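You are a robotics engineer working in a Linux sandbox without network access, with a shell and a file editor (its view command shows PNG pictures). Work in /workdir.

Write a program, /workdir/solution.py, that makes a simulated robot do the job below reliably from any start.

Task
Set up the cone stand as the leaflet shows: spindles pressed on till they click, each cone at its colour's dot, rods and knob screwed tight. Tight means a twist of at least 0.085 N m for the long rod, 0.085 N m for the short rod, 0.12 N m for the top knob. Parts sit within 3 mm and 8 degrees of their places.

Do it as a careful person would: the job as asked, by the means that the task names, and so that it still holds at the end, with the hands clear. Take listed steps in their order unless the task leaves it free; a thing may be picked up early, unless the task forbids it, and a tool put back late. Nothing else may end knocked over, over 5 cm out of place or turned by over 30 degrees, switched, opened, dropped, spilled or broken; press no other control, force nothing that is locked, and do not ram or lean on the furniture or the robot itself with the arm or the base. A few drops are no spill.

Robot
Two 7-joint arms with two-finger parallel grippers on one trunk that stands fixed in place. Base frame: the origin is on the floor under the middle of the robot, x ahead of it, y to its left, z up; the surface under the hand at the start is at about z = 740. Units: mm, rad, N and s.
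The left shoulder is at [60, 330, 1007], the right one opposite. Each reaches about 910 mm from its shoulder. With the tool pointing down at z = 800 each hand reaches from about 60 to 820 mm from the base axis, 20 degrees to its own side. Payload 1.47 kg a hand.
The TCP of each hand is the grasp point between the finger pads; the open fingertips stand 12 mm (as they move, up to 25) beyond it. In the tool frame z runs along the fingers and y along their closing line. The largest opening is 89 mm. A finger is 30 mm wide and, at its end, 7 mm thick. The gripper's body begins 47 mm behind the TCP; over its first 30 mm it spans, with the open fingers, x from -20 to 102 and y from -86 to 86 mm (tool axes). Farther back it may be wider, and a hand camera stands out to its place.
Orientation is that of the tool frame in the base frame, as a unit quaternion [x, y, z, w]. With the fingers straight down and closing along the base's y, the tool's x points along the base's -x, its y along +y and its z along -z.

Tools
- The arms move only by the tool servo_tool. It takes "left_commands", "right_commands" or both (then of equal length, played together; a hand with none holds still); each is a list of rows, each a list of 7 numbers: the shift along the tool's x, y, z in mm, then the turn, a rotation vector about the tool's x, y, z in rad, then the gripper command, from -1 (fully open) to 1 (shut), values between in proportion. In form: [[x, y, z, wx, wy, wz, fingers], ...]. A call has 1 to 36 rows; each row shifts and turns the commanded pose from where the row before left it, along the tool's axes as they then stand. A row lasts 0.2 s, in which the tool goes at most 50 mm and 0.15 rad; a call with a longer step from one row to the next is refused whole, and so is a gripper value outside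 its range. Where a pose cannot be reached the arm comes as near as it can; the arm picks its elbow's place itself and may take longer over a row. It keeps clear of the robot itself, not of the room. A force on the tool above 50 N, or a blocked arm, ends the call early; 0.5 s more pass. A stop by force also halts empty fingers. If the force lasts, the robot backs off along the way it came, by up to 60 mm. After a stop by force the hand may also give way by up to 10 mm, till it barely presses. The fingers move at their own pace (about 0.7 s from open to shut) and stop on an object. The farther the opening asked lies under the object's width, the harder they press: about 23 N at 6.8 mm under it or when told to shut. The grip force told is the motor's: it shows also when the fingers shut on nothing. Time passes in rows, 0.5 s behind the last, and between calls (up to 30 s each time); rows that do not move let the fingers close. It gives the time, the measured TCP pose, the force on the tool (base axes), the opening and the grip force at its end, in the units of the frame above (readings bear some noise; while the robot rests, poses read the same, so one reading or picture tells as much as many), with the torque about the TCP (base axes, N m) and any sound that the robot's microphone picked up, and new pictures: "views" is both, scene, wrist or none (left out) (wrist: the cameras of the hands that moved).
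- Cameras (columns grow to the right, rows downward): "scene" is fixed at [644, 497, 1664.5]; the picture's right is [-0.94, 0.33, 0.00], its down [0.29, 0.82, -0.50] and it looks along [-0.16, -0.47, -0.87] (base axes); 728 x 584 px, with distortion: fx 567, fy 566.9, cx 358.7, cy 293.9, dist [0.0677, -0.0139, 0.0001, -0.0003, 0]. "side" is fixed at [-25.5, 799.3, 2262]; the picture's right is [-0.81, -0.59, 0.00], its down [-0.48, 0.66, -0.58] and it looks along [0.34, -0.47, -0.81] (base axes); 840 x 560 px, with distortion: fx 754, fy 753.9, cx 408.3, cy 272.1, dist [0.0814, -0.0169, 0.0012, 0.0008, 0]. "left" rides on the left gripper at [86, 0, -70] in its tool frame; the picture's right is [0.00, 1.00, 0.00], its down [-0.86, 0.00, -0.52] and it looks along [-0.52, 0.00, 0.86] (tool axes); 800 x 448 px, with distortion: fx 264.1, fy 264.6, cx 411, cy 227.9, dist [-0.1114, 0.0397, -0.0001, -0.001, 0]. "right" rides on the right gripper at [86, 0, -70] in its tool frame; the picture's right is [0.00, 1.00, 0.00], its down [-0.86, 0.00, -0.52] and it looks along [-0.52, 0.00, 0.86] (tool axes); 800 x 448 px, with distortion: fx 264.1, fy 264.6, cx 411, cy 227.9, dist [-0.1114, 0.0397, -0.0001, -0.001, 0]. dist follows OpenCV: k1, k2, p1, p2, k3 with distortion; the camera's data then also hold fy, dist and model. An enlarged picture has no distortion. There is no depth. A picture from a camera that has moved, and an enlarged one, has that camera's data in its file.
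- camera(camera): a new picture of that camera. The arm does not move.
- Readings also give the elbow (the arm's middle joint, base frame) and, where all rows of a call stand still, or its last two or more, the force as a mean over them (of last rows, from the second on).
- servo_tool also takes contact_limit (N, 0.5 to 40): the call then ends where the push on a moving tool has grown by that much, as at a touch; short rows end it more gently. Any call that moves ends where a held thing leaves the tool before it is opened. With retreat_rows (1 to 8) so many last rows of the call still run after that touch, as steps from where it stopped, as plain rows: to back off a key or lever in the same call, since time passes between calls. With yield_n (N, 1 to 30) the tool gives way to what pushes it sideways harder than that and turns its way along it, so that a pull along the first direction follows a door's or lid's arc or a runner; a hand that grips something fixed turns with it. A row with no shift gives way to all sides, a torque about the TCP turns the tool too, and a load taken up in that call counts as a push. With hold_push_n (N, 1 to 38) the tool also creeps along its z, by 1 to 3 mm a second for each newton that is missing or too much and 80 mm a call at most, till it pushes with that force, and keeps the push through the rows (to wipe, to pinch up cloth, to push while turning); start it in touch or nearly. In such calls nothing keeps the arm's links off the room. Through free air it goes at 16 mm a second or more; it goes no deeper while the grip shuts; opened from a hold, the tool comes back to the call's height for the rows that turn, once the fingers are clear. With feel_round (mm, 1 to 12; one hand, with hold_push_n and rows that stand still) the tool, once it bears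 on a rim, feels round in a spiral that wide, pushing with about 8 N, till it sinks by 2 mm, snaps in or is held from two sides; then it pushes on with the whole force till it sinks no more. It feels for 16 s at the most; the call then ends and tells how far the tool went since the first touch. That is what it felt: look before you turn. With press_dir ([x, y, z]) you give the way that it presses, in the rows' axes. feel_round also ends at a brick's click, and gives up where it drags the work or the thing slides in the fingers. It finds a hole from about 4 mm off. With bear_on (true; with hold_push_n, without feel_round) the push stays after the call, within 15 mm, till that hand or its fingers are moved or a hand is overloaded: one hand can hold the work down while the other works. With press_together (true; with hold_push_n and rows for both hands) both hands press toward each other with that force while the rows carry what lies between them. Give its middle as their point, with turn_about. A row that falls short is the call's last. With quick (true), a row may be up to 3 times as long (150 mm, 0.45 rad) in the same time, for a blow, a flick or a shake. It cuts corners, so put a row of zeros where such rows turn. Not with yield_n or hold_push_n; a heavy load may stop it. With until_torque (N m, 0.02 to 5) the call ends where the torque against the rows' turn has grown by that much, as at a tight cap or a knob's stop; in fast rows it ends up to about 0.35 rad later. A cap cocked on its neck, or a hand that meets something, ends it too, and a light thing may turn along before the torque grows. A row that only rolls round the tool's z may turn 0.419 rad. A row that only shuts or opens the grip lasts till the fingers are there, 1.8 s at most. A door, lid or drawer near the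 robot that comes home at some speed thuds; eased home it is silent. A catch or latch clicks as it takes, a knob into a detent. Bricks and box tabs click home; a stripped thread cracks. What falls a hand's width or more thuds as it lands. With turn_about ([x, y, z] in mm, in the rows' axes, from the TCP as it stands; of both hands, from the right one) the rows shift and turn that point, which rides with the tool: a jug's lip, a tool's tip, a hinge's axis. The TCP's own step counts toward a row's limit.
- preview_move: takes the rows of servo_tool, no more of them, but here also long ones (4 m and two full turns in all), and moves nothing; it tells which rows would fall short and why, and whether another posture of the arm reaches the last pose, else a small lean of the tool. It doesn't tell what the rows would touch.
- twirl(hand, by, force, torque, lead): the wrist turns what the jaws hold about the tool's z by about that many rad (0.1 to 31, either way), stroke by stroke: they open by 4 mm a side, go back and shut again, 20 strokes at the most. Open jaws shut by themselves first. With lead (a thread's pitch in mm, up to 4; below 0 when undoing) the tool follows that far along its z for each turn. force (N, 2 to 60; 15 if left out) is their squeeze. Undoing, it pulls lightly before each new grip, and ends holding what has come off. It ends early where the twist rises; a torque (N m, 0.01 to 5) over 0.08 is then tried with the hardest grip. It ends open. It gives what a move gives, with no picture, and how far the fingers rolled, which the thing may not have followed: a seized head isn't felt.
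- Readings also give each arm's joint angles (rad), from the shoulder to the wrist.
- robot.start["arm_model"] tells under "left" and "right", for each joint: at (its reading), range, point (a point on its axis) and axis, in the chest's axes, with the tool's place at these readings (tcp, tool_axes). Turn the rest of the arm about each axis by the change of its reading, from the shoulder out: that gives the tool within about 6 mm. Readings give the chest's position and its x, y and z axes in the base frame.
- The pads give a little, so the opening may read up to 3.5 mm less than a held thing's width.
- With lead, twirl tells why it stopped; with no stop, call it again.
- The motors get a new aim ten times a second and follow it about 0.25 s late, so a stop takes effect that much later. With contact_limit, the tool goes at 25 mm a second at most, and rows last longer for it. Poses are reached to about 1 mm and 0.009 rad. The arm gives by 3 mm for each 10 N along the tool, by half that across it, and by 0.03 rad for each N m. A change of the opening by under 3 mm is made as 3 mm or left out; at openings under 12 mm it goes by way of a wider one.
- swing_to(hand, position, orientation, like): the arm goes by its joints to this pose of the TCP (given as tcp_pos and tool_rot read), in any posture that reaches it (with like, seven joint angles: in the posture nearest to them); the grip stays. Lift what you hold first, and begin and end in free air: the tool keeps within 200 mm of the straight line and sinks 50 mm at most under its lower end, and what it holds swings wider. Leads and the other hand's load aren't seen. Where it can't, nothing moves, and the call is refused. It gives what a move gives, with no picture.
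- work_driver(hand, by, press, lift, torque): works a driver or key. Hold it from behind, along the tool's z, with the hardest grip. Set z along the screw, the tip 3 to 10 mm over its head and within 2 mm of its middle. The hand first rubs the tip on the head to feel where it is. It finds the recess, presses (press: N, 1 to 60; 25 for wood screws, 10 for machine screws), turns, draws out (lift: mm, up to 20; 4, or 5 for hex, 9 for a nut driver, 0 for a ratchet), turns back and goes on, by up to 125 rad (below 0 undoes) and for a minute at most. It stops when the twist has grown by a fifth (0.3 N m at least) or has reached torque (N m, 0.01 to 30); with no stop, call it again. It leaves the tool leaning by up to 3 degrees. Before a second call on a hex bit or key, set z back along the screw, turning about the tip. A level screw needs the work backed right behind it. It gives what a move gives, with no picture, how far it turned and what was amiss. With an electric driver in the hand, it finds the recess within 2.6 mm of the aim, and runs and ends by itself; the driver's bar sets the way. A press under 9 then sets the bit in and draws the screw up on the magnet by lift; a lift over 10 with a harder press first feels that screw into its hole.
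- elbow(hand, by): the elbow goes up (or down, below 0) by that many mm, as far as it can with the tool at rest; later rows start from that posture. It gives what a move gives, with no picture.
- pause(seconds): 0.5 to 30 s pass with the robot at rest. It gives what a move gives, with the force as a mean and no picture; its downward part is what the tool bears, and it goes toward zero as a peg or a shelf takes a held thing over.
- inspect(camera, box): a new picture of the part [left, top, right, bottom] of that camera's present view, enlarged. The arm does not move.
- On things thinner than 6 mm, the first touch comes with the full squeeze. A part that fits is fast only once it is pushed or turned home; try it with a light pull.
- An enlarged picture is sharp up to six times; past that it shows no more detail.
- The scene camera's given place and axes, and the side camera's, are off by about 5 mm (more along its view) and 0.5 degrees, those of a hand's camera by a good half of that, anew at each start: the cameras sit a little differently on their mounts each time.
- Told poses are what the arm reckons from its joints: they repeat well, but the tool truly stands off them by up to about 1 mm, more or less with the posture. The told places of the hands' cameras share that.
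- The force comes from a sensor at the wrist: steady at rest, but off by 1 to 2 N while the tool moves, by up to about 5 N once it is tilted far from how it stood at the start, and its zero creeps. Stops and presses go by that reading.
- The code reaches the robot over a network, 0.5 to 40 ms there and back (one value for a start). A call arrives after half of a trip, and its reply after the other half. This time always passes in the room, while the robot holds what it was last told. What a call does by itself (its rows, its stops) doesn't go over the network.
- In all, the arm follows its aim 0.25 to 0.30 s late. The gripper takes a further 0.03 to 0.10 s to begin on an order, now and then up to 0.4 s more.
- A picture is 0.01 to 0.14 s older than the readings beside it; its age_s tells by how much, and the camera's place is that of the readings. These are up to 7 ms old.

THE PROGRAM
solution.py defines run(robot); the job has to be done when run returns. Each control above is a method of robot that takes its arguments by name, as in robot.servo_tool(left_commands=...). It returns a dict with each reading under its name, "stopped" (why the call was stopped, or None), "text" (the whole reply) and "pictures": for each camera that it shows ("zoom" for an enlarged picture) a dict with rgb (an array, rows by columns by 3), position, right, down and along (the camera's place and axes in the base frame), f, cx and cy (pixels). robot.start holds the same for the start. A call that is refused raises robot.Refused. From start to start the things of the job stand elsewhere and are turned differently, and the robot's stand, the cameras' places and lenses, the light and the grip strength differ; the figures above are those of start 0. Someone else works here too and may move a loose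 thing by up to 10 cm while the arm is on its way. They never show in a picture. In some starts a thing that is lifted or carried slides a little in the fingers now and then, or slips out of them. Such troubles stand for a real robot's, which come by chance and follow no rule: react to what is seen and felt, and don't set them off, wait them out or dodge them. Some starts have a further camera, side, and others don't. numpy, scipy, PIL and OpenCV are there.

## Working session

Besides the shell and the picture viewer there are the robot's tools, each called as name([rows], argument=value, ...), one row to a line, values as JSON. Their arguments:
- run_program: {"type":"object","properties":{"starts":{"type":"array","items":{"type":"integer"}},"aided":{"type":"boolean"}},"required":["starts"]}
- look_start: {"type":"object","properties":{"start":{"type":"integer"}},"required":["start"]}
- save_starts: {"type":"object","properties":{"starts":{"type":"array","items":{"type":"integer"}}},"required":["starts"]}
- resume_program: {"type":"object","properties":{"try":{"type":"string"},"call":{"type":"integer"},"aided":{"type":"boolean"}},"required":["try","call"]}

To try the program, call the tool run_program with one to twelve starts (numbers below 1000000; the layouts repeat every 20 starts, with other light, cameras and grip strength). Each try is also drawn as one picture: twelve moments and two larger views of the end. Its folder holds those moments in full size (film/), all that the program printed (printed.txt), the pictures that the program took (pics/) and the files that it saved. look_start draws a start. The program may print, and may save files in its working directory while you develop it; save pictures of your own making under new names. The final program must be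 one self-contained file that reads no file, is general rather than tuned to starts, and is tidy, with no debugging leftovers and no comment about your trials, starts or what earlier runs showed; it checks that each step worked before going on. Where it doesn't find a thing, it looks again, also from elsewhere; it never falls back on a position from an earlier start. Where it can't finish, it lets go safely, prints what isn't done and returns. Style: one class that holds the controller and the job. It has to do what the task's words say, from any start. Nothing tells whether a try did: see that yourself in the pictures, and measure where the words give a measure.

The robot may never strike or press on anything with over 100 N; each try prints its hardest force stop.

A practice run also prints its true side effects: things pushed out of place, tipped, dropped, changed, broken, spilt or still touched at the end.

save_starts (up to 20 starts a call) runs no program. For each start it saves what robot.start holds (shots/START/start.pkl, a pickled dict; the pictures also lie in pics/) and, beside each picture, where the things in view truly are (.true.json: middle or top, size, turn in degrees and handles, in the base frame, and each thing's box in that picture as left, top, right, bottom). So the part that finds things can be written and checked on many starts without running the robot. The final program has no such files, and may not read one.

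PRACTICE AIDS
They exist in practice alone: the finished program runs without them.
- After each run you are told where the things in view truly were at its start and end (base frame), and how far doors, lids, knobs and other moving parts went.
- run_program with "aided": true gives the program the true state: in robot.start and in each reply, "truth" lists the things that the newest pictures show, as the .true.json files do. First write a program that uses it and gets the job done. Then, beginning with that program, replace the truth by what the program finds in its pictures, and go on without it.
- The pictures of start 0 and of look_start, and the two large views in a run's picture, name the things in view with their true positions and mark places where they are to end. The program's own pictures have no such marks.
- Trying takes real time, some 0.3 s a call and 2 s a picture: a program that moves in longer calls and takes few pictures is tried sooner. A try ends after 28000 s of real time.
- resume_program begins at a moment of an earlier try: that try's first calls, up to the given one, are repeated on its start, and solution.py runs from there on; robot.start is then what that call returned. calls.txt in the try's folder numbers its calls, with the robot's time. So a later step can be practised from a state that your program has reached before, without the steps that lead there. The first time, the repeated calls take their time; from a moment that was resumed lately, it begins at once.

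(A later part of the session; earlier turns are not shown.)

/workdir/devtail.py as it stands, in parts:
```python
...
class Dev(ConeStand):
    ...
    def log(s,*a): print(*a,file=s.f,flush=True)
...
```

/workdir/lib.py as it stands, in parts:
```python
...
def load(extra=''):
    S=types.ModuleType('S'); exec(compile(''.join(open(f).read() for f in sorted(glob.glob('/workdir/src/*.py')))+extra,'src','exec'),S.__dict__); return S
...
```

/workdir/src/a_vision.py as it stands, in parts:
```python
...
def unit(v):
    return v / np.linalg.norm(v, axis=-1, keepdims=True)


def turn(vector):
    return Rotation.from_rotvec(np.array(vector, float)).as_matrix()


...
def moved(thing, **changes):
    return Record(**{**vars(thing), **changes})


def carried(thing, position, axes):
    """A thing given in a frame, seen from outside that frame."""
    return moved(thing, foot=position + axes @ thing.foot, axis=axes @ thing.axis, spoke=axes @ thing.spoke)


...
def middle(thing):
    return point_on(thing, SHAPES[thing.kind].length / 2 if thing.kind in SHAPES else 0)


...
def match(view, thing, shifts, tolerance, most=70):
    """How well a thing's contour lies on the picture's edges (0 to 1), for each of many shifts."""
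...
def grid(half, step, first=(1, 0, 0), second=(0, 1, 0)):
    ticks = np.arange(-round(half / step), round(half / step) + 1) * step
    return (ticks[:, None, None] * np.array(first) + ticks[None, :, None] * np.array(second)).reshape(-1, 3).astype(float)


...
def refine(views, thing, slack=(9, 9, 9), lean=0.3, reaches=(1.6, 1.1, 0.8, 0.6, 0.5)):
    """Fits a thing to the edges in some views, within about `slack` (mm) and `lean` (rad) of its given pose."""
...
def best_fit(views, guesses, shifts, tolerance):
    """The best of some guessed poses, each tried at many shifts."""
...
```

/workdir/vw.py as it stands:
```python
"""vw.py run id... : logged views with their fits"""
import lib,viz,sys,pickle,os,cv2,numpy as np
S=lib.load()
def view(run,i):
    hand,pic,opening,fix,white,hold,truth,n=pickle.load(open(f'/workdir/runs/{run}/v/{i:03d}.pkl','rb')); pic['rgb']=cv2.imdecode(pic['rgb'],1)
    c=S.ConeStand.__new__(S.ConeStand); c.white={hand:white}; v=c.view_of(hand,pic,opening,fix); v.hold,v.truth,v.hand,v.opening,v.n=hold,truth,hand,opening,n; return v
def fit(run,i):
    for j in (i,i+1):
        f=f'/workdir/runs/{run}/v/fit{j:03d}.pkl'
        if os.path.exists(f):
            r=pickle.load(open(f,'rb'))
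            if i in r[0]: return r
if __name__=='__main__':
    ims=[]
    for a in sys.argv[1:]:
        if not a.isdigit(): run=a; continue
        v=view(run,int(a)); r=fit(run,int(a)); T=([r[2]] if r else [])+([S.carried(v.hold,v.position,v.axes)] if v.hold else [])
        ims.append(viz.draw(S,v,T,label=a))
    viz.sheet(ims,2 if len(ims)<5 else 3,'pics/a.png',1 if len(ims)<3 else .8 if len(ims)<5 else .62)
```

resume_program(try="019_start7", call=310, aided=true)

```text
start 7: the program ran to its end; ended at 516 s after 110 calls; force stops 0; side effects: none; picture: runs/020_start7/film.png
truly, at the start (base frame, mm): cone stand base middle [607.0, -135.0, 752.0], turned -90.0 degrees; cone pad middle [450.0, 272.0, 750.0], turned -93.0 degrees; cone holder middle [530.0, 268.0, 763.0], turned -93.0 degrees; yellow thread cone middle [730.0, -431.0, 787.0], turned -12.0 degrees; cone pad middle [447.0, 194.0, 750.0], turned -93.0 degrees; cone holder middle [691.0, 224.0, 757.0], turned -24.0 degrees; red thread cone middle [706.0, -300.0, 787.0], turned 178.0 degrees; cone pad middle [443.0, 116.0, 750.0], turned -93.0 degrees; cone holder middle [697.0, 157.0, 757.0], turned -166.0 degrees; green thread cone middle [612.0, -530.0, 793.0], turned -90.0 degrees; cone pad middle [439.0, 38.0, 750.0], turned -93.0 degrees; cone holder middle [519.0, 34.0, 763.0], turned -93.0 degrees; blue thread cone middle [621.0, -350.0, 793.0], turned -10.0 degrees; thread guide ring middle [467.0, -482.0, 755.0], turned -90.0 degrees; cone spindle middle [600.0, 265.0, 775.0], turned -93.0 degrees; cone spindle middle [577.0, 209.0, 752.0], turned 111.0 degrees
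truly, at the end (base frame, mm): cone stand base middle [607.0, -135.0, 752.0], turned -90.0 degrees; cone pad middle [450.0, 272.0, 750.0], turned -93.0 degrees; cone holder middle [530.0, 268.0, 763.0], turned -93.0 degrees; yellow thread cone middle [730.0, -431.0, 787.0], turned -12.0 degrees; cone pad middle [445.0, -77.0, 744.0], turned -153.0 degrees; cone holder middle [691.0, 224.0, 757.0], turned -24.0 degrees; red thread cone middle [706.0, -300.0, 787.0], turned 178.0 degrees; cone pad middle [443.0, 116.0, 750.0], turned -93.0 degrees; cone holder middle [697.0, 157.0, 757.0], turned -166.0 degrees; green thread cone middle [612.0, -530.0, 793.0], turned -90.0 degrees; cone pad middle [439.0, 38.0, 750.0], turned -93.0 degrees; cone holder middle [519.0, 34.0, 763.0], turned -93.0 degrees; blue thread cone middle [621.0, -350.0, 793.0], turned -10.0 degrees; thread guide ring middle [467.0, -482.0, 755.0], turned -90.0 degrees; cone spindle middle [558.0, -184.0, 783.0], turned -127.0 degrees; cone spindle middle [656.0, -86.0, 783.0], turned 113.0 degrees
Trouble: the arm didn't get where it was sent.
Traceback (most recent call last):
  File "solution.py", line 1603, in run
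    try: d.run()
         ~~~~~^^
  File "solution.py", line 1530, in run
    self.work()
    ~~~~~~~~~^^
  File "solution.py", line 1598, in work
    super().work()
    ~~~~~~~~~~~~^^
  File "solution.py", line 1519, in work
    self.fit(self.steps[0])
    ~~~~~~~~^^^^^^^^^^^^^^^
  File "solution.py", line 1583, in fit
    if s.count>LIMIT: raise SystemError('limit')
                      ^^^^^^^^^^^^^^^^^^^^^^^^^^
SystemError: limit

calls 412 views 81 real 70
```

```bash
cd /workdir; head -24 runs/020_start7/log.txt | cut -c1-200; grep -o -E "j \[.*\]" runs/020_start7/log.txt | awk -F, '{printf "%s",$3}'
```

```text
===== 310 pad for the blue corner real 0
  plan left left [447.47 193.68 745.58] [-0.  0.  1.] cost 4.1 {'spin': 3.14, 'lean': -0.52} lean -30 True
311 servo l [558.9, -84.7, 844.7] F [-0.1, -0.6, 0.0] Tz -0.02 o 66.0 j 0.007 t 401.1
312 swing l [519.1, 8.1, 838.5] F [-0.5, -0.4, 0.0] Tz 0.0 o 66.0 j [0.1, 0.4, 0.6, 2.0, -0.5, 0.7, 0.5] t 402.6
313 swing l [480.9, 100.4, 832.0] F [0.0, -0.3, -0.1] Tz 0.0 o 66.0 j [0.9, 0.1, -0.3, 2.4, -0.5, 0.3, 0.7] t 404.4
314 swing l [442.2, 194.6, 825.6] F [-0.1, -0.9, 0.4] Tz 0.06 o 66.0 j [-0.9, -0.3, 1.3, 2.9, -0.0, -0.1, 0.5] t 407.1
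315 swing l [441.8, 194.0, 816.4] F [0.0, -1.0, 0.0] Tz 0.07 o 66.0 j [-0.3, 0.2, 1.0, 2.6, 1.5, -0.5, -0.9] t 409.5
  settle pad [64] play 0.0 d [-0.56  1.07  0.05] axis [-0.  0.  1.] score 0.95 
318 servo l [442.0, 193.9, 816.6] F [0.1, -1.0, -0.1] Tz 0.06 o 66.0 j -0.92 t 411.4
319 servo l [441.5, 195.4, 816.2] F [0.1, -0.7, 0.2] Tz 0.04 o 66.0 j -0.915 t 412.2
320 servo l [441.5, 195.3, 817.5] F [0.1, -0.4, 0.1] Tz 0.03 o 66.0 j -0.97 t 412.9
321 servo l [441.4, 195.3, 774.7] F [-0.3, -0.5, 0.5] Tz 0.03 o 66.0 j -0.679 t 415.3 ('contact_limit', 5)
322 servo l [441.3, 195.2, 774.9] F [-0.4, -0.4, 1.5] Tz 0.04 o 49.2 j -0.681 t 416.4
323 servo l [441.6, 195.1, 804.2] F [-0.5, -0.4, 0.2] Tz 0.03 o 49.2 j -0.846 t 417.8
REFUSED swing_to it found no way there; nothing moved
324 servo l [441.9, 194.9, 896.4] F [-0.1, 0.0, -0.3] Tz 0.0 o 49.2 j -2.047 t 419.3
REFUSED swing_to it found no way there; nothing moved
325 servo l [504.2, 74.9, 896.6] F [0.5, -0.7, -0.5] Tz 0.02 o 49.2 j -1.887 t 420.8
REFUSED swing_to it found no way there; nothing moved
326 servo l [566.7, -43.5, 895.6] F [0.0, -0.5, 0.5] Tz 0.02 o 49.2 j -2.283 t 422.4
REFUSED swing_to it found no way there; nothing moved
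327 servo l [595.5, -101.5, 896.1] F [0.0, -0.1, 0.0] Tz -0.01 o 49.2 j -2.723 t 423.7 left hand out of reach, approached as far as the arm can: row 3 (row 3: the arm is stretched; short by 17.0 mm
REFUSED swing_to it found no way there; nothing moved
328 servo l [596.0, -102.8, 894.7] F [-0.3, -0.4, -0.3] Tz 0.02 o 49.2 j -2.761 t 424.5 left hand out of reach, approached as far as the arm can: row 1 (row 1: the arm is stretched; short by 24.0 mm
 0.6 -0.3 1.3 1.0 -0.6 -0.2 -0.2 -0.0 0.2 -0.2 -0.0 -0.0 -0.2 -0.2 -0.1 -0.2 -0.3 -0.3 -0.3 -0.2 -0.1 -0.1 -0.1 -0.0 0.0 0.1 0.2 0.0 0.0 -0.0 0.5 0.5 0.1 0.1 0.0 0.1 0.2 0.0 -0.0 -0.1 0.0 -0.0 0.0
```

```bash
cd /workdir; cat lib.py viz.py | head -70; cat > t13.py <<'E'
import vw,glob,re,pickle,numpy as np,sys,time
from collections import defaultdict
S=vw.S; np.set_printoptions(precision=1,suppress=True,linewidth=200)
rng=np.random.default_rng(0)
def held_pose(view,hold):
    thing=S.carried(hold,view.position,view.axes); x,y,z=view.axes.T; centre=S.middle(thing)
    spins=[S.turn(y*a*S.DEG) for a in np.arange(-18,19,2)]
    guesses=[S.moved(thing,foot=centre+sp@(thing.foot-centre),axis=sp@thing.axis,spoke=sp@thing.spoke) for sp in spins]
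    shifts=np.vstack([S.grid(10,0.6,x,z)+y*d for d in (-0.6,0,0.6)])
    b=S.best_fit([view],guesses,shifts,0.4)
    return S.refine([view],b,slack=(2,2,2),lean=0.05,reaches=(0.8,0.6,0.5))
res=defaultdict(list)
for run in sys.argv[1:]:
    prev=None
    for f in sorted(glob.glob(f'runs/{run}/v/[0-9]*.pkl')):
        i=int(f[-7:-4]); d=pickle.load(open(f,'rb')); hold=d[5]
        if hold is None or d[7]==prev: continue
        prev=d[7]+1
        v=vw.view(run,i)
        h2=S.moved(hold,foot=hold.foot+rng.uniform(-3,3,3)*[1,0,1])
        r=held_pose(v,h2); h=S.carried(r,-v.axes.T@v.position,v.axes.T)
        s0=S.refine([v],S.carried(hold,v.position,v.axes),slack=(.2,.2,.2),lean=0.002).score
        res[hold.kind].append([*(h.foot-hold.foot),(np.arctan2(h.axis[0],-h.axis[2])-np.arctan2(hold.axis[0],-hold.axis[2]))/S.DEG,r.score*100,s0*100,int(run[-1])*1000+i])
for k,a in res.items():
    a=np.array(a); print(k,len(a),'median',np.median(a,0)[:6],'mad',1.48*np.median(abs(a-np.median(a,0)),0)[:6])
    for r in a:
        if abs(r[0])>1.5 or abs(r[2])>2.5 or abs(r[3])>4: print('    ',r)
E
OMP_NUM_THREADS=1 python3 t13.py 019_start3 019_start4 019_start5 019_start6 019_start7
```

```text
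import types,pickle,numpy as np,glob
np.set_printoptions(precision=2,suppress=True,linewidth=200)
def load(extra=''):
    S=types.ModuleType('S'); exec(compile(''.join(open(f).read() for f in sorted(glob.glob('/workdir/src/*.py')))+extra,'src','exec'),S.__dict__); return S
def views(S,run,fix=None):
    c=S.ConeStand.__new__(S.ConeStand)
    if fix is None:
        X,D=pickle.load(open('/workdir/cal1.pkl','rb')); fix={h:X[h]*[1,1,1,.01,.01,.01] for h in X}
    c.fix=fix
    return [c.view_of(*e) for e in pickle.load(open(f'/workdir/runs/{run}/log.pkl','rb'))]
import json
def truth(n):
    out={}
    for f in glob.glob(f'/workdir/shots/{n%20}/pics/*.true.json'):
        for e in json.load(open(f))['things']: out[(e['name'],tuple(e['centre']))]=e
    return list(out.values())
def survey(S,run):
    fix,foot,yaw=pickle.load(open(f'/workdir/runs/{run}/cal.pkl','rb')); V=views(S,run,fix); tags,tr=pickle.load(open(f'/workdir/runs/{run}/tags.pkl','rb'))
    p=S.part('plate',foot,yaw=yaw)
    for h in S.SIDES:
        w=np.median([S.colour_at(v,S.on_plate(p,S.grid(60,15)*[1,1,0])) for v,g in zip(V,tags) if g=='cal' and v.hand==h and S.colour_at(v,S.on_plate(p,S.grid(60,15))) is not None],0)
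        for v in V:
            if v.hand==h: v.white=w
    return [v for v,g in zip(V,tags) if g=='survey'],p,tr
import numpy as np, cv2
from PIL import Image
def draw(S,view,things,crop=None,size=360,label=None):
    ims=view.rgb.copy(); uvs=[S.project(view,S.contour(t,view.eye)[0]) for t in things]
    if view.blind is not None: ims[view.blind>0]=ims[view.blind>0]//2+np.uint8([0,60,0])
    if crop and uvs:
        uv=np.vstack(uvs);ce=(uv.max(0)+uv.min(0))/2;z=size/((uv.max(0)-uv.min(0)).max()*crop)
        ims=cv2.warpAffine(ims,np.array([[z,0,size/2-z*ce[0]],[0,z,size/2-z*ce[1]]]),(size,size),flags=cv2.INTER_CUBIC); uvs=[(u-ce)*z+size/2 for u in uvs]
    for t,uv in zip(things,uvs):
        for q in np.clip(uv,-999,9999): cv2.circle(ims,(int(q[0]*16),int(q[1]*16)),12,(255,0,255),-1,cv2.LINE_AA,4)
        if hasattr(t,'score') and not crop: cv2.putText(ims,f'{t.kind[:5]} {t.score:.2f}',tuple(int(x) for x in np.clip(uv.min(0),12,9999)),0,.45,(0,255,255),1,cv2.LINE_AA)
    if label: cv2.putText(ims,label,(3,14),0,.45,(0,255,255),1,cv2.LINE_AA)
    return ims
def sheet(ims,cols,out,scale=1):
    H=max(i.shape[0] for i in ims);W=max(i.shape[1] for i in ims);m=np.zeros((-(-len(ims)//cols)*H,cols*W,3),np.uint8)
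    for j,i in enumerate(ims): m[j//cols*H:j//cols*H+i.shape[0],j%cols*W:j%cols*W+i.shape[1]]=i
    if scale!=1: m=cv2.resize(m,None,fx=scale,fy=scale,interpolation=cv2.INTER_AREA)
    Image.fromarray(m).save(out)
spindle 21 median [-5.  -0.2  6.5 -5.9 86.7 72.5] mad [ 2.1  0.4  2.4  2.   9.2 16.2]
     [  -6.4    0.4    6.5   -3.3   83.4   72.  3046. ]
     [  -8.8    0.2   12.5   -7.    91.3   65.4 3053. ]
     [  -5.5   -0.5    7.2   -6.1   90.6   76.4 3060. ]
     [  -3.6   -0.1    2.6   -1.7  100.    69.3 3067. ]
     [  -3.     0.1    3.3   -3.2   98.5   72.5 4043. ]
     [  -4.2    0.2    5.5   -5.1   94.4   72.5 4050. ]
     [  -6.6   -0.8    9.8   -6.2   88.2   72.6 4057. ]
     [  -1.6   -0.3    3.8   -3.6  100.    89.5 4064. ]
     [  -5.3   -0.1    9.3   -8.7   74.8   97.2 5043. ]
     [  -4.4   -0.3    5.1   -3.5   98.3   64.2 5050. ]
     [  -5.2    0.     8.2   -5.8   84.7   95.8 5054. ]
     [  -8.5   -0.2  -12.4    4.3   18.3   32.9 5056. ]
     [  -7.     0.1    9.9   -7.8   78.3   66.6 5063. ]
     [  -3.    -0.1    6.3   -8.8   80.5   87.  6046. ]
     [  -2.7   -0.2    6.5   -8.6   82.6   91.4 6053. ]
     [  -4.2   -0.3    6.    -6.8   86.7   68.7 6060. ]
     [  -2.6   -0.1    5.7   -6.3   85.5   96.7 6067. ]
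     [  -5.    -0.8    9.4   -5.9   82.9   58.5 7043. ]
     [  -6.3   -0.6    8.9   -7.3   75.6   43.5 7050. ]
     [  -5.2   -0.7    7.2   -4.8   91.    61.5 7054. ]
     [  -4.1   -0.5    7.2   -4.6   93.3   91.5 7061. ]
pad 20 median [-4.3 -0.1  2.9  4.  95.1 52. ] mad [ 0.8  0.3  0.8  1.1  5.5 24.9]
     [  -4.9    0.1    3.2    3.9   99.    38.4 3071. ]
     [  -4.4    0.2    2.1    3.4   99.2   33.1 3075. ]
     [  -3.9   -0.2    2.2    2.4   94.9   52.8 3079. ]
     [  -4.3   -0.     2.5    4.7   95.2   61.8 4068. ]
     [  -4.7   -0.1    2.8    4.1  100.    63.2 4072. ]
     [  -3.8    0.1    4.5    4.2   94.8   79.  4076. ]
     [  -3.9    0.1    3.5    5.6   93.8   79.1 4080. ]
     [  -5.5   -0.3    3.9    4.5   94.7   34.6 5067. ]
     [  -5.3   -0.3    3.4    3.7  100.    32.8 5071. ]
     [  -4.4   -0.2    4.9    4.5   93.4   75.9 5075. ]
     [  -2.9   -0.2    2.3    2.5   92.5   69.7 5079. ]
     [  -2.6    0.1    1.3    2.6   95.5   52.1 6071. ]
     [  -2.8    0.1    2.7    2.8   96.    81.6 6075. ]
     [  -4.     0.3    3.2    3.9  100.    52.  6079. ]
     [  -3.7    0.2    2.6    3.7   98.8   50.5 6083. ]
     [  -4.8   -0.9    3.6    5.2   85.1   40.9 7083. ]
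     [  -5.    -0.7    3.3    5.    88.3   33.8 7087. ]
     [  -4.3   -0.9    3.     4.8   86.2   35.8 7091. ]
     [  -4.5   -0.5    2.6    5.4   89.6   38.8 7095. ]
holder 20 median [-1.5 -0.   1.  -1.6 96.2 67.8] mad [ 0.9  0.2  1.1  0.5  2.6 14.5]
     [  -2.7   -0.2    1.6   -1.6   96.5   62.9 3087. ]
     [  -2.1   -0.1    0.8   -1.3   95.8   51.3 3091. ]
     [  -2.1   -0.2    1.    -1.6   96.7   53.4 3113. ]
     [  -2.5   -0.     2.3   -3.7   96.7   66.5 3117. ]
     [  -5.6    0.     7.5   -4.6   89.3   81.3 5105. ]
     [  -2.1    0.     2.1   -4.2   92.2   56.4 5109. ]
     [  -2.1   -0.3    1.1   -1.8   97.    50.3 5113. ]
     [  -1.6   -0.4    2.6   -2.1   92.4   89.9 7103. ]
     [  -1.9   -0.4    3.3   -1.8   97.4   61.9 7125. ]
     [  -5.3   -0.7    8.    -2.2   83.7   67.1 7129. ]
long rod 5 median [-1.7  0.1  1.2 -1.7 96.  76.1] mad [0.7 0.3 0.1 0.1 1.  1.1]
     [  -2.     0.4    2.1   -1.6   96.6   76.2 3121. ]
     [  -1.7    0.     1.1   -1.7   95.3   76.1 4100. ]
     [  -2.2   -0.7    1.2   -1.7   94.9   69.8 5117. ]
short rod 5 median [-2.9  0.   1.7 -0.9 96.1 90.2] mad [0.2 0.2 2.7 1.4 1.8 5.5]
     [  -3.    -0.     2.9   -1.9   97.7   91.  4104. ]
     [  -2.9    0.1    1.7   -0.9   96.1   80.5 5121. ]
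     [  -2.9   -0.6    3.8   -2.3  100.    67.1 7137. ]
cone 18 median [-0.8 -0.  -0.6 -0.2 94.2 81.8] mad [0.6 0.4 0.6 0.2 3.7 6.3]
     [  -1.8   -0.7   -0.1   -0.3   92.6   78.2 5125. ]
     [  -1.9    0.3    0.3   -0.5   98.    70.4 5134. ]
     [  -1.6   -0.2    0.4   -0.4   98.3   79.9 5138. ]
ring 7 median [-0.7 -0.  -1.   0.3 95.5 77.8] mad [0.9 0.4 0.9 0.3 1.8 5.3]
     [  -2.    -0.3    0.2    0.3   88.6   70.8 4124. ]
knob 3 median [ 0.  -0.1 -1.2 -0.1 96.6 48.5] mad [0.3 0.3 0.4 0.  4.8 8.6]
```

```bash
cd /workdir; cat > t13.py <<'E'
import vw,glob,re,pickle,numpy as np,sys,time
from collections import defaultdict
S=vw.S; np.set_printoptions(precision=1,suppress=True,linewidth=200)
def slide(view,hold):
    thing=S.carried(hold,view.position,view.axes); y=view.axes[:,1]; across=S.unit(np.cross(y,thing.foot-view.eye))
    shifts=(np.arange(-10,10.1,0.25)[:,None,None]*across+np.arange(-1,1.1,.33)[:,None]*y).reshape(-1,3)
    sc=S.match(view,thing,shifts,0.45,150); return shifts[sc.argmax()]@across,sc.max()
res=defaultdict(list)
for run in sys.argv[1:]:
    prev=None
    for f in sorted(glob.glob(f'runs/{run}/v/[0-9]*.pkl')):
        i=int(f[-7:-4]); d=pickle.load(open(f,'rb')); hold=d[5]
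        if hold is None or d[7]==prev: continue
        prev=d[7]+1
        v=vw.view(run,i); piv=np.array([0,0,15.]); R=S.turn([0,6*S.DEG,0])
        res[hold.kind].append([*slide(v,hold),*slide(v,S.moved(hold,foot=hold.foot-[0,0,4])),*slide(v,S.moved(hold,foot=hold.foot-[3,0,0])),*slide(v,S.moved(hold,foot=piv+R@(hold.foot-piv),axis=R@hold.axis))])
for k,a in res.items():
    a=np.array(a)*[1,100,1,100,1,100,1,100]; print(k,len(a),'median',np.median(a,0),'\n   perp',np.sort(a[:,0]),'\n   score',np.sort(a[:,1])[:5])
E
OMP_NUM_THREADS=1 python3 t13.py 019_start3 019_start4 019_start5 019_start6 019_start7
python3 - <<'E'
import re,glob,collections
for s in range(3,8):
    name=None;out=collections.defaultdict(list);last=None
    for l in open(f'/workdir/runs/019_start{s}/log.txt'):
        if l.startswith('====='): name=' '.join(l.split()[2:4]); name=name if 'rod' in name else name.split()[0] if name else name
        if l.startswith('  rise') and l!=last: out[name].append(float(l.split()[1]))
        last=l
    print(s,dict(out))
E
sed -n '/===== .* long rod/,/===== .* short rod/p' runs/019_start4/log.txt | sed -n '/rise/,$p' | cut -c1-110 | awk '{print $1,$6,$12,$14,$16,$19,$20}' | tr '\n' '|' ; echo; sed -n '/===== .* knob/,$p' runs/019_start4/log.txt | sed -n '/rise/,$p' | cut -c1-110 | awk '{print $1,$6,$12,$14,$16,$19,$20}' | tr '\n' '|'
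```

```text
spindle 21 median [-1.  59.8  1.8 51.8  1.  58.9 -4.  52.2] 
   perp [-7.8 -1.5 -1.5 -1.5 -1.2 -1.2 -1.2 -1.2 -1.2 -1.2 -1.  -1.  -1.  -1.  -0.8 -0.5 -0.5 -0.2 -0.2 -0.  -0. ] 
   score [32.  55.1 55.4 56.1 56.2]
pad 20 median [-1.2 68.4  1.5 52.5  1.1 72.2 -1.  45.9] 
   perp [-1.7 -1.7 -1.5 -1.5 -1.5 -1.5 -1.5 -1.5 -1.3 -1.2 -1.2 -1.  -1.  -1.  -0.8 -0.5 -0.5 -0.2 -0.   0.3] 
   score [59.4 62.1 63.8 64.3 64.5]
holder 20 median [-0.7 62.1  2.2 46.8  1.5 66.3 -0.5 46.9] 
   perp [-1.2 -1.2 -1.  -1.  -1.  -1.  -0.8 -0.8 -0.8 -0.7 -0.7 -0.7 -0.5 -0.5 -0.5 -0.2 -0.2 -0.2 -0.2  0.2] 
   score [51.7 56.6 57.7 58.4 58.8]
long rod 5 median [-1.  61.9  2.  52.4  0.8 60.3 -0.5 50. ] 
   perp [-2.  -1.5 -1.  -1.  -1. ] 
   score [54.2 57.3 61.9 62.4 63.8]
short rod 5 median [-1.2 68.   2.5 63.6  1.5 67.6  0.5 57.4] 
   perp [-1.5 -1.3 -1.2 -0.7 -0.2] 
   score [67.4 67.5 68.  69.5 73. ]
cone 18 median [-1.  77.9  1.9 60.5  1.  78.4 -7.3 48.7] 
   perp [-1.5 -1.5 -1.5 -1.5 -1.3 -1.2 -1.  -1.  -1.  -1.  -1.  -1.  -0.8 -0.8 -0.7 -0.7 -0.5 -0.5] 
   score [70.3 71.6 74.1 74.4 75. ]
ring 7 median [-1.  58.7  1.7 55.1  1.2 53.5 -1.2 52. ] 
   perp [-1.2 -1.  -1.  -1.  -1.  -1.  -1. ] 
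   score [49.7 56.6 57.1 58.7 59.1]
knob 3 median [-1.  66.2  1.8 64.4  1.2 63.  -1.3 47.7] 
   perp [-1.  -1.  -0.5] 
   score [65.1 66.2 68.2]
3 {'pad': [-0.8, 8.7, -2.5, 0.1, 10.2, -1.4], 'holder': [-0.1, -0.5, -0.4, 0.2], 'long rod': [6.4], 'short rod': [8.4, 6.2], 'cone': [0.5, 55.0, 1.1]}
4 {'pad': [-0.6, -0.4, 11.2, -0.0, 0.1], 'holder': [0.2, 0.2, 44.5, -0.0, 0.3], 'long rod': [6.3], 'short rod': [6.8], 'cone': [1.5, -0.4, 0.5, -0.2], 'ring': [-0.3], 'knob': [5.6]}
5 {'pad': [-0.7, 10.2, -0.8, 11.3, -0.1, 0.5], 'holder': [0.5, 43.8, 0.4, 0.1, 43.3, -0.1], 'long rod': [6.0], 'short rod': [6.4], 'cone': [0.9, 0.3, 0.3, 0.7], 'ring': [-0.5]}
6 {'pad': [9.6, 0.1, 0.9, 9.9, -0.4, -0.3], 'holder': [5.5, 0.4, 0.7, 0.2, 0.2], 'long rod': [6.1], 'short rod': [6.6], 'cone': [0.5, 0.8, 0.3, 0.4], 'ring': [24.2, -0.7], 'knob': [5.8]}
7 {'pad': [-0.6, -0.4, -1.0, 9.4, -0.6], 'holder': [42.6, -0.4, 43.8, -0.2, 1.8, 1.3], 'long rod': [9.6, 3.8], 'short rod': [5.9], 'cone': [-0.0, 0.6, 0.2, 0.4], 'ring': [24.1, -1.5], 'knob': [5.2]}
rise      |rise      |575 855.3] 0.02 18.1 -2.288 ('hold_push_n', 3)|576 855.3] 0.01 27.6 -2.293  |577 854.5] 0.0 27.6 2.346  |578 854.6] 0.0 27.6 2.353  |579 855.7] 0.0 27.6 2.334  |580 855.6] 0.0 27.6 2.353  |581 855.7] 0.0 18.1 2.351  |582 855.0] 0.0 18.1 -2.253 ('hold_push_n', 3)|583 853.4] 0.01 27.6 -2.25  |584 853.2] 0.0 27.6 2.37  |585 854.1] 0.01 27.6 2.367  |586 855.4] 0.0 27.6 2.367  |587 855.2] 0.0 27.6 2.37  |588 855.3] -0.01 18.1 2.372  |589 854.2] 0.02 18.1 -2.239 ('hold_push_n', 3)|590 854.2] 0.0 27.6 -2.241  |591 853.0] 0.0 27.6 2.381  |592 853.1] 0.0 27.6 2.381  |593 854.3] 0.0 27.6 2.379  |594 854.4] 0.01 27.6 2.381  |595 854.4] 0.02 17.6 2.381  |596 853.6] 0.01 17.6 -2.224 ('hold_push_n', 3)|597 851.9] 0.01 27.6 -2.22  |598 852.6]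 0.0 27.6 2.384  |599 852.6] 0.0 27.6 2.382  |600 853.8] 0.0 27.6 2.395  |601 854.7] 0.0 27.6 2.384  |602 854.8] -0.02 18.1 2.384  |603 854.0] 0.01 18.1 -2.217 ('hold_push_n', 3)|604 853.9] 0.0 27.6 -2.217  |605 852.6] 0.0 27.6 2.386  |606 852.5] 0.0 27.6 2.382  |607 854.6] -0.01 27.6 2.384  |608 854.7] -0.01 27.6 2.391  |609 854.5] 0.0 18.1 2.398  |610 853.6] 0.01 18.1 -2.206 ('hold_push_n', 3)|611 853.6] 0.0 27.6 -2.211  |612 852.5] 0.0 27.6 2.396  |613 852.4] 0.0 27.6 2.402  |614 853.4] 0.0 27.6 2.395  |615 854.5] 0.01 27.6 2.395  |616 854.7] 0.02 18.1 2.407  |617 853.8] 0.02 18.1 -2.197 ('hold_push_n', 3)|618 853.6] 0.0 27.6 -2.197  |619 852.5] 0.01 27.6 2.407  |620 852.9] 0.0 27.6 2.405  |621 853.9] 0.0 27.6 2.414  |622 853.8] 0.01 27.6 2.405  |623 853.9] 0.0 17.6 2.407  |624 853.4] -0.02 17.6 -2.196 ('hold_push_n', 3)|625 852.1] 0.0 27.6 -2.187  |626 851.5] 0.0 27.6 2.402  |627 852.5] 0.0 27.6 2.4  |628 853.7] 0.0 27.6 2.407  |629 853.7] 0.0 27.6 2.419  |630 853.6] -0.01 18.1 2.419  |631 853.3] -0.07 17.6 1.059 ('hold_push_n', 3)|632 853.3] 0.1 17.6 1.007  |633 853.3] 0.11 17.6 0.955  |634 853.3] 0.12 17.6 0.895  |635 853.3] 0.0 27.6 0.887  |636 853.3] 0.0 35.6 0.887  |637 908.1] 0.0 35.6 0.878  |settle 0 [-0. 1.] 0.76  |===== 524     |
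rise      |rise      |877 962.4] 0.0 27.6 2.34 ('hold_push_n', 3)|878 961.3] -0.01 37.7 2.339  |879 961.1] -0.01 37.7 -2.644  |880 961.2] -0.01 37.7 -2.648  |881 962.4] -0.01 37.7 -2.641  |882 963.4] -0.01 37.7 -2.655  |883 963.5] -0.02 27.6 -2.655  |884 962.3] 0.01 27.6 2.354 ('hold_push_n', 3)|885 962.2] -0.02 37.7 2.358  |886 960.6] -0.01 37.7 -2.63  |887 960.9] -0.01 37.7 -2.625  |888 963.1] -0.01 37.7 -2.634  |889 963.1] -0.01 37.7 -2.632  |890 962.0] 0.0 27.6 -2.632  |891 961.1] 0.01 27.6 2.365 ('hold_push_n', 3)|892 961.0] -0.01 37.2 2.368  |893 959.0] -0.01 37.2 -2.613  |894 959.6] -0.01 37.2 -2.609  |895 961.0] -0.01 37.2 -2.616  |896 962.0] -0.01 37.2 -2.611  |897 961.6] -0.01 27.6 -2.611  |898 960.9] 0.01 27.6 2.372 ('hold_push_n', 3)|899 959.1] -0.02 37.7 2.372  |900 958.8] -0.01 37.7 -2.599  |901 958.9] -0.01 37.7 -2.597  |902 961.3] -0.01 37.7 -2.615  |903 961.8] -0.01 37.7 -2.597  |904 961.8] 0.0 27.6 -2.599  |905 961.1] 0.0 27.6 1.998 ('hold_push_n', 3)|906 958.6] -0.01 37.7 1.991  |907 957.8] -0.02 37.7 -2.595  |908 962.0] -0.01 37.7 -2.587  |909 961.9] -0.02 37.7 -2.601  |910 960.8] -0.01 37.7 -2.59  |911 961.1] -0.01 27.6 -2.587  |912 960.3] 0.0 27.6 1.998 ('hold_push_n', 3)|913 959.0] -0.01 37.2 2.002  |914 958.8] -0.02 37.2 -2.585  |915 959.2] -0.01 37.2 -2.588  |916 959.9] -0.01 37.2 -2.58  |917 961.5] -0.01 37.2 -2.59  |918 961.5] -0.01 27.6 -2.59  |919 960.6] 0.0 27.6 2.0 ('hold_push_n', 3)|920 960.4] -0.01 37.7 2.004  |921 958.7] -0.01 37.7 -2.583  |922 958.8] -0.01 37.7 -2.58  |923 961.0] -0.02 37.7 -2.581  |924 960.8] -0.02 37.7 -2.581  |925 961.6] -0.01 28.0 -2.583  |926 960.9] 0.01 28.0 1.997 ('hold_push_n', 3)|927 958.8] 0.0 37.7 1.995  |928 958.8] -0.01 37.7 -2.585  |929 959.2] -0.01 37.7 -2.583  |930 961.6] -0.01 37.7 -2.592  |931 961.0] -0.01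 37.7 -2.583  |932 961.2] -0.03 27.6 -2.581  |933 961.2] -0.04 27.6 -2.194 ('hold_push_n', 3)|934 961.2] 0.04 27.6 -2.14  |935 961.2] 0.05 27.6 -2.082  |936 961.2] 0.06 27.6 -2.026  |937 961.2] 0.06 27.6 -1.972  |938 961.1] 0.09 27.6 -1.915  |939 961.1] 0.1 27.6 -1.859  |940 961.1] 0.11 27.6 -1.798  |941 961.1] 0.1 27.6 -1.742  |942 961.1] 0.09 27.6 -1.689  |943 961.1] 0.12 27.6 -1.63  |944 961.1] 0.16 27.6 -1.576  |945 961.2] -0.01 37.2 -1.569  |946 961.2] -0.02 46.3 -1.567  |947 996.4] -0.01 46.3 -1.578  |settle d [ -0. score  |949 1012.8] -0.01 46.3 -1.321  |950 1027.9] -0.01 46.3 -0.915  |951 1044.3] -0.02 46.3 -0.511  |952 1060.4] -0.02 46.3 -0.112  |
```

```bash
cd /workdir; python3 - <<'E'
import pickle,numpy as np,glob
from scipy.spatial.transform import Rotation as R
np.set_printoptions(precision=3,suppress=True,linewidth=200)
for f in sorted(glob.glob('shots/*/start.pkl'))[:6]:
    s=pickle.load(open(f,'rb'))
    for h in ('left','right'):
        A=R.from_quat(s[h+'_tool_rot']).as_matrix(); p=s['pictures'][h]
        print(f,h,A.T@(np.array(p['position'])-s[h+'_tcp_pos']),A.T@p['along'],A.T@p['right'],p['f'],s[h+'_tool_rot'])
E
python3 - <<'E'
import vw,re,numpy as np
L=open('/workdir/runs/019_start5/log.txt').read().split('\n')
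for i in (67,71,101,105,125,142):
    v=vw.view('019_start5',i); print(i,v.n,v.position.round(2),[l[:50] for l in L if re.match(rf'({v.n-2}|{v.n-1}) ',l)], (v.axes.T@(v.eye-v.picture['position'])).round(2))
E
```

```text
shots/0/start.pkl left [ 87.1     0.074 -69.9  ] [-0.519  0.     0.855] [0.001 1.    0.   ] 264.1 [-0.001, 1.0, 0.0, 0.0]
shots/0/start.pkl right [ 86.6     0.073 -69.3  ] [-0.519  0.001  0.855] [ 0.001  1.    -0.001] 264.1 [-0.001, 1.0, 0.0, 0.0]
shots/1/start.pkl left [ 86.519  -0.533 -70.148] [-0.515 -0.     0.857] [0.001 1.    0.001] 264.1 [0.001, 1.0, 0.001, 0.002]
shots/1/start.pkl right [ 86.499  -0.473 -69.3  ] [-0.516  0.001  0.856] [ 0.001  1.    -0.   ] 264.1 [0.001, 1.0, 0.0, 0.0]
shots/10/start.pkl left [ 86.94   -0.466 -69.625] [-0.519 -0.     0.855] [-0.002  1.    -0.001] 264.1 [-0.001, 1.0, -0.001, -0.001]
shots/10/start.pkl right [ 86.561  -0.027 -69.473] [-0.518  0.     0.856] [-0.001  1.    -0.001] 264.1 [-0.001, 1.0, 0.0, 0.001]
shots/11/start.pkl left [ 86.24   -0.6   -69.928] [-0.518 -0.     0.856] [-0.001  1.    -0.   ] 264.1 [0.0, 1.0, 0.0, -0.001]
shots/11/start.pkl right [ 86.3  -0.2 -69.5] [-0.516 -0.001  0.856] [-0.001  1.     0.   ] 264.1 [0.0, 1.0, 0.0, 0.0]
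shots/12/start.pkl left [ 85.56    0.4   -69.971] [-0.516  0.001  0.857] [ 0.001  1.    -0.001] 264.1 [0.0, 1.0, 0.0, 0.001]
shots/12/start.pkl right [ 86.061   0.233 -69.573] [-0.516  0.002  0.856] [ 0.002  1.    -0.001] 264.1 [-0.001, 1.0, -0.001, 0.001]
shots/13/start.pkl left [ 86.96   -0.2   -69.974] [-0.517  0.001  0.856] [ 0.     1.    -0.001] 264.1 [0.0, 1.0, 0.0, 0.001]
shots/13/start.pkl right [ 86.7   0.1 -69.6] [-0.517  0.     0.856] [-0.     1.    -0.001] 264.1 [0.0, 1.0, 0.0, 0.0]
67 338 [538.09 -26.36 857.58] ['336 swing l [537.5, -25.7, 857.7] F [-0.5, 0.0, -0'] [ 1.04 -1.8   1.73]
71 366 [533.44  68.46 858.1 ] ['364 swing l [533.4, 69.6, 857.4] F [-0.3, -0.2, -0'] [ 1.04 -1.8   1.73]
101 527 [527.12 -60.59 873.88] ['525 swing r [526.6, -60.6, 874.7] F [-0.4, -0.4, -'] [1.19 1.94 0.55]
105 557 [520.52  69.78 871.62] ['555 swing l [518.5, 69.0, 871.2] F [-0.2, -2.2, -0'] [ 1.04 -1.8   1.73]
125 807 [540.47 -77.2  916.3 ] ['805 swing l [540.1, -76.9, 916.8] F [-0.1, 0.3, -1'] [ 1.04 -1.8   1.73]
142 939 [494.1  -23.66 989.58] ['937 swing r [494.1, -23.4, 991.0] F [0.1, -0.6, -0'] [1.19 1.94 0.55]
```

```bash
cd /workdir; cat > end.py <<'E'
"""end.py runs... : true end state from the logged views (aided runs)"""
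import sys,glob,pickle,numpy as np
for run in sys.argv[1:]:
    T={}
    for f in sorted(glob.glob(f'/workdir/runs/{run}/v/[0-9]*.pkl'))[-9:]:
        for e in pickle.load(open(f,'rb'))[6] or []: T[e['name'] if 'thread' in e['name'] or 'base' in e['name'] else None]=e
    b=T.get('cone stand base')
    if not b: continue
    yaw=np.radians((b['yaw']+45)%90-45) if 'yaw' in b else print(b); c,s=np.cos(yaw),np.sin(yaw); out=[]
    for n,e in T.items():
        if n and 'thread' in n:
            d=np.array(e['centre'])-b['centre']; l=np.array([c*d[0]+s*d[1],-s*d[0]+c*d[1]])
            out.append(f"{n.split()[0] if 'ring' not in n else 'ring'} {np.linalg.norm(abs(l)-(0 if 'ring' in n else 49.2)):.1f}/{d[2]:.0f}/{e['tilt']}"+(f" yaw {(e['yaw']-b['yaw']+60)%120-60:.0f}" if 'ring' in n else ''))
    print(run,*out,sep='  ')
E
python3 - <<'E'
import pickle
print(pickle.load(open('/workdir/runs/019_start4/v/120.pkl','rb'))[6][0])
E
python3 end.py 019_start{3,4,5,6,7} 018_start{0,1}
```

```text
{'name': 'cone stand base', 'centre': [506.0, 65.0, 752.0], 'size': [180.0, 180.0, 24.0], 'yaw': -91.0, 'tilt': 0, 'foot_top_z': [740.0, 764.0]}
019_start3  yellow 286.9/41/0  red 120.7/35/0  green 1.7/58/0  blue 2.0/58/0  ring 391.8/3/0 yaw -11
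019_start4  yellow 1.1/58/0  red 0.3/58/0  green 1.3/58/0  blue 1.0/58/0  ring 1.0/168/0 yaw -8
019_start5  yellow 1.0/58/0  red 1.0/58/0  green 0.6/58/0  blue 1.2/58/0  ring 1.0/168/0 yaw 3
019_start6  yellow 0.8/58/0  red 0.6/58/0  green 0.8/58/0  blue 1.4/58/0  ring 0.0/168/0 yaw -2
019_start7  yellow 1.4/58/0  red 2.2/58/0  green 0.8/58/0  blue 1.7/58/0  ring 1.0/168/0 yaw -6
018_start0  yellow 285.8/41/0  red 118.8/35/0  green 366.7/41/0  blue 281.7/35/0  ring 408.2/3/0 yaw 11
018_start1  yellow 280.8/41/0  red 131.5/41/0  green 358.3/41/0  blue 205.0/41/0  ring 397.2/3/0 yaw 11
```

```bash
cd /workdir; grep -E "^(17[89]|18[0-3]) " runs/019_start6/log.txt | cut -c1-330;  grep -E "^(21[0-4]) " runs/019_start7/log.txt | cut -c1-330; grep -h -o -E "heard: [a-z]+" runs/019_start*/log.txt | sort | uniq -c; grep -h "feel_round" runs/019_start*/log.txt | cut -c1-330 | sed -E 's/F \[.*touch://' | head -30
```

```text
178 servo r [656.7, -82.0, 811.4] F [0.4, -0.2, -0.1] Tz 0.0 o 8.1 j7 -0.016 t 228.6 ('contact_limit', 4) stopped in row 9 (right hand): the force on the tool changed by as much as was asked; the commanded pose now l
179 servo r [660.5, -80.7, 802.8] F [-0.6, -0.3, 12.4] Tz 0.0 o 8.1 j7 -0.017 t 230.3 ('hold_push_n', 20)
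180 servo r [658.0, -82.0, 799.3] F [2.6, 1.1, -1.7] Tz 0.03 o 8.1 j7 -0.026 t 244.0 ('hold_push_n', 24) ('feel_round', 4) the right tool went since the first touch: [-2.1, -1.4, -3.5] heard: snap stopped in row 6 (right hand): it sank and bears again, or is held from two sides; the commanded pose is now t
181 servo r [658.3, -82.9, 799.6] F [0.4, -0.3, -0.4] Tz 0.01 o 23.7 j7 -0.028 t 245.1
182 servo r [658.2, -82.7, 845.8] F [0.1, -0.3, -0.5] Tz 0.0 o 23.7 j7 -0.021 t 246.5
210 servo r [655.0, -84.8, 811.7] F [0.7, 0.4, 0.6] Tz 0.0 o 8.1 j7 -0.293 t 257.8 ('contact_limit', 4) stopped in row 9 (right hand): the force on the tool changed by as much as was asked; the commanded pose now l
211 servo r [657.3, -83.3, 810.4] F [-4.5, -1.6, 19.4] Tz 0.0 o 8.1 j7 -0.295 t 259.6 ('hold_push_n', 20)
212 servo r [658.2, -83.2, 808.9] F [-4.9, -0.5, 9.2] Tz -0.01 o 7.6 j7 -0.281 t 276.3 ('hold_push_n', 24) ('feel_round', 4) the right tool went since the first touch: [0.8, 0.0, -1.5]
213 servo r [660.9, -81.2, 789.6] F [-3.9, 1.0, 15.3] Tz -0.03 o 7.6 j7 -0.279 t 278.1 ('hold_push_n', 32) heard: snap
214 servo r [660.9, -81.2, 789.5] F [0.3, -0.3, 0.0] Tz 0.0 o 23.7 j7 -0.279 t 279.4
     23 heard: snap
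      1 heard: thud
425 servo l [649.9, 126.6, 775.3]  [-1.5, 0.4, -10.6] stopped in row 3 (left hand): it sank and bears again, or is held from two sides; the commanded pose is now th
492 servo l [546.2, 127.4, 779.8]  [-2.1, 1.3, -10.5] stopped in row 3 (left hand): it sank and bears again, or is held from two sides; the commanded pose is now th
792 servo l [601.9, 77.2, 917.0]  [-0.6, 0.8, -0.3]
911 servo r [639.1, 136.1, 844.2]  [-0.7, 1.5, -33.6] stopped in row 3 (right hand): it sank and bears again, or is held from two sides; the commanded pose is now t
417 servo l [457.1, 15.9, 777.9]  [-1.0, 0.8, -10.7] stopped in row 3 (left hand): it sank and bears again, or is held from two sides; the commanded pose is now th
521 servo l [455.3, 16.8, 806.5]  [-2.8, 1.5, 0.0] stopped in row 3 (left hand): it sank and bears again, or is held from two sides; the commanded pose is now th
244 servo l [462.0, -46.5, 810.6]  [-2.2, 0.1, -0.9]
256 servo l [455.6, -45.3, 796.4]  [1.6, -1.4, -9.3] heard: snap stopped in row 6 (left hand): it sank and bears again, or is held from two sides; the commanded pose is now th
372 servo l [553.1, 52.4, 777.3]  [-0.6, 1.3, -10.8] stopped in row 3 (left hand): it sank and bears again, or is held from two sides; the commanded pose is now th
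403 servo l [451.3, -41.3, 777.5]  [-1.8, 2.2, -10.7] stopped in row 3 (left hand): it sank and bears again, or is held from two sides; the commanded pose is now th
563 servo l [542.4, 58.2, 803.6]  [-1.5, 0.5, -0.2] stopped in row 3 (left hand): it sank and bears again, or is held from two sides; the commanded pose is now th
616 servo l [453.6, 55.7, 806.1]  [-1.7, 1.1, 0.0] stopped in row 3 (left hand): it sank and bears again, or is held from two sides; the commanded pose is now th
180 servo r [658.0, -82.0, 799.3]  [-2.1, -1.4, -3.5] heard: snap stopped in row 6 (right hand): it sank and bears again, or is held from two sides; the commanded pose is now t
363 servo r [554.7, 10.3, 807.8]  [-2.3, -2.4, -1.3]
393 servo r [657.0, -81.7, 776.6]  [-1.5, -1.0, -8.8] stopped in row 3 (right hand): it sank and bears again, or is held from two sides; the commanded pose is now t
451 servo l [558.3, -86.5, 777.0]  [-1.0, 0.6, -0.3] stopped in row 3 (left hand): it sank and bears again, or is held from two sides; the commanded pose is now th
507 servo l [653.1, -78.2, 805.7]  [1.1, 0.2, 0.1] stopped in row 3 (left hand): it sank and bears again, or is held from two sides; the commanded pose is now th
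1144 servo r [602.3, -38.0, 941.3]  [-2.7, -2.4, -0.2] stopped in row 3 (right hand): it sank and bears again, or is held from two sides; the commanded pose is now t
212 servo r [658.2, -83.2, 808.9]  [0.8, 0.0, -1.5]
519 servo l [559.4, -85.8, 779.6]  [-1.9, 1.9, 0.1]
554 servo r [644.1, -184.7, 805.3]  [-1.5, -1.0, -0.1] stopped in row 3 (right hand): it sank and bears again, or is held from two sides; the commanded pose is now t
585 servo l [648.2, -78.8, 804.4]  [-1.9, 2.1, -44.5] stopped in row 3 (left hand): it sank and bears again, or is held from two sides; the commanded pose is now th
749 servo r [604.9, -133.8, 853.8]  [0.2, 0.3, -2.0]
1026 servo r [604.2, -134.5, 940.8]  [-0.4, -0.5, -25.4] stopped in row 3 (right hand): it sank and bears again, or is held from two sides; the commanded pose is now t
```

```bash
cd /workdir; grep -r -h -i -E "twirl|rolled" runs/0*/printed.txt runs/0*/log.txt 2>/dev/null | cut -c1-400 | head -12; for s in 3 5 6 7; do for k in "long rod" "short rod" "knob"; do awk "/===== [0-9]+ $k/{f=1;next} /=====/{f=0} f" runs/019_start$s/log.txt | awk '/until_torque/{n++; t=""; next} /servo/ && $14<30 && ($14<19 || $14>27.4){t=t" "$12} END{print n" strokes:"t}' | cut -c1-150; done; done
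```

```text
6 twirl r [503.1, -31.0, 855.8] F [0.3, 0.3, -0.1] T [-0.05, 0.05, -0.01] o 17.6 27.8 t 161.6 rt 9.8 fingers rolled: 0.035 strokes: 5 stopped: the arm has no room for the strokes
7 twirl r [503.1, -30.9, 855.8] F [0.4, 0.2, -0.2] T [-0.02, 0.05, -0.02] o 17.6 28.0 t 186.6 rt 10.0 fingers rolled: 0.035 strokes: 5 stopped: the arm has no room for the strokes
8 twirl r [503.1, -30.9, 855.8] F [0.5, 0.1, 0.0] T [-0.01, 0.05, -0.02] o 17.6 27.8 t 211.3 rt 9.9 fingers rolled: 0.035 strokes: 5 stopped: the arm has no room for the strokes
9 strokes: 0.11 0.1 0.14 0.0
9 strokes: 0.13 0.0
 strokes:
9 strokes: 0.05 0.07 0.11 0.1 0.11 0.19 -0.04
8 strokes: 0.1 0.11 0.1 0.12 0.17 -0.02
 strokes: 0.0 0.0
10 strokes: 0.12 0.13 -0.01
9 strokes: 0.11 0.13 -0.02
9 strokes: 0.08 0.09 0.11 0.12 0.12 0.11 0.13 0.11 0.14 0.15
9 strokes: 0.09 0.11 0.14 0.0
8 strokes: 0.11 0.12 0.0
8 strokes: 0.05 0.07 0.11 0.12 0.1 0.11 0.15 0.16
```

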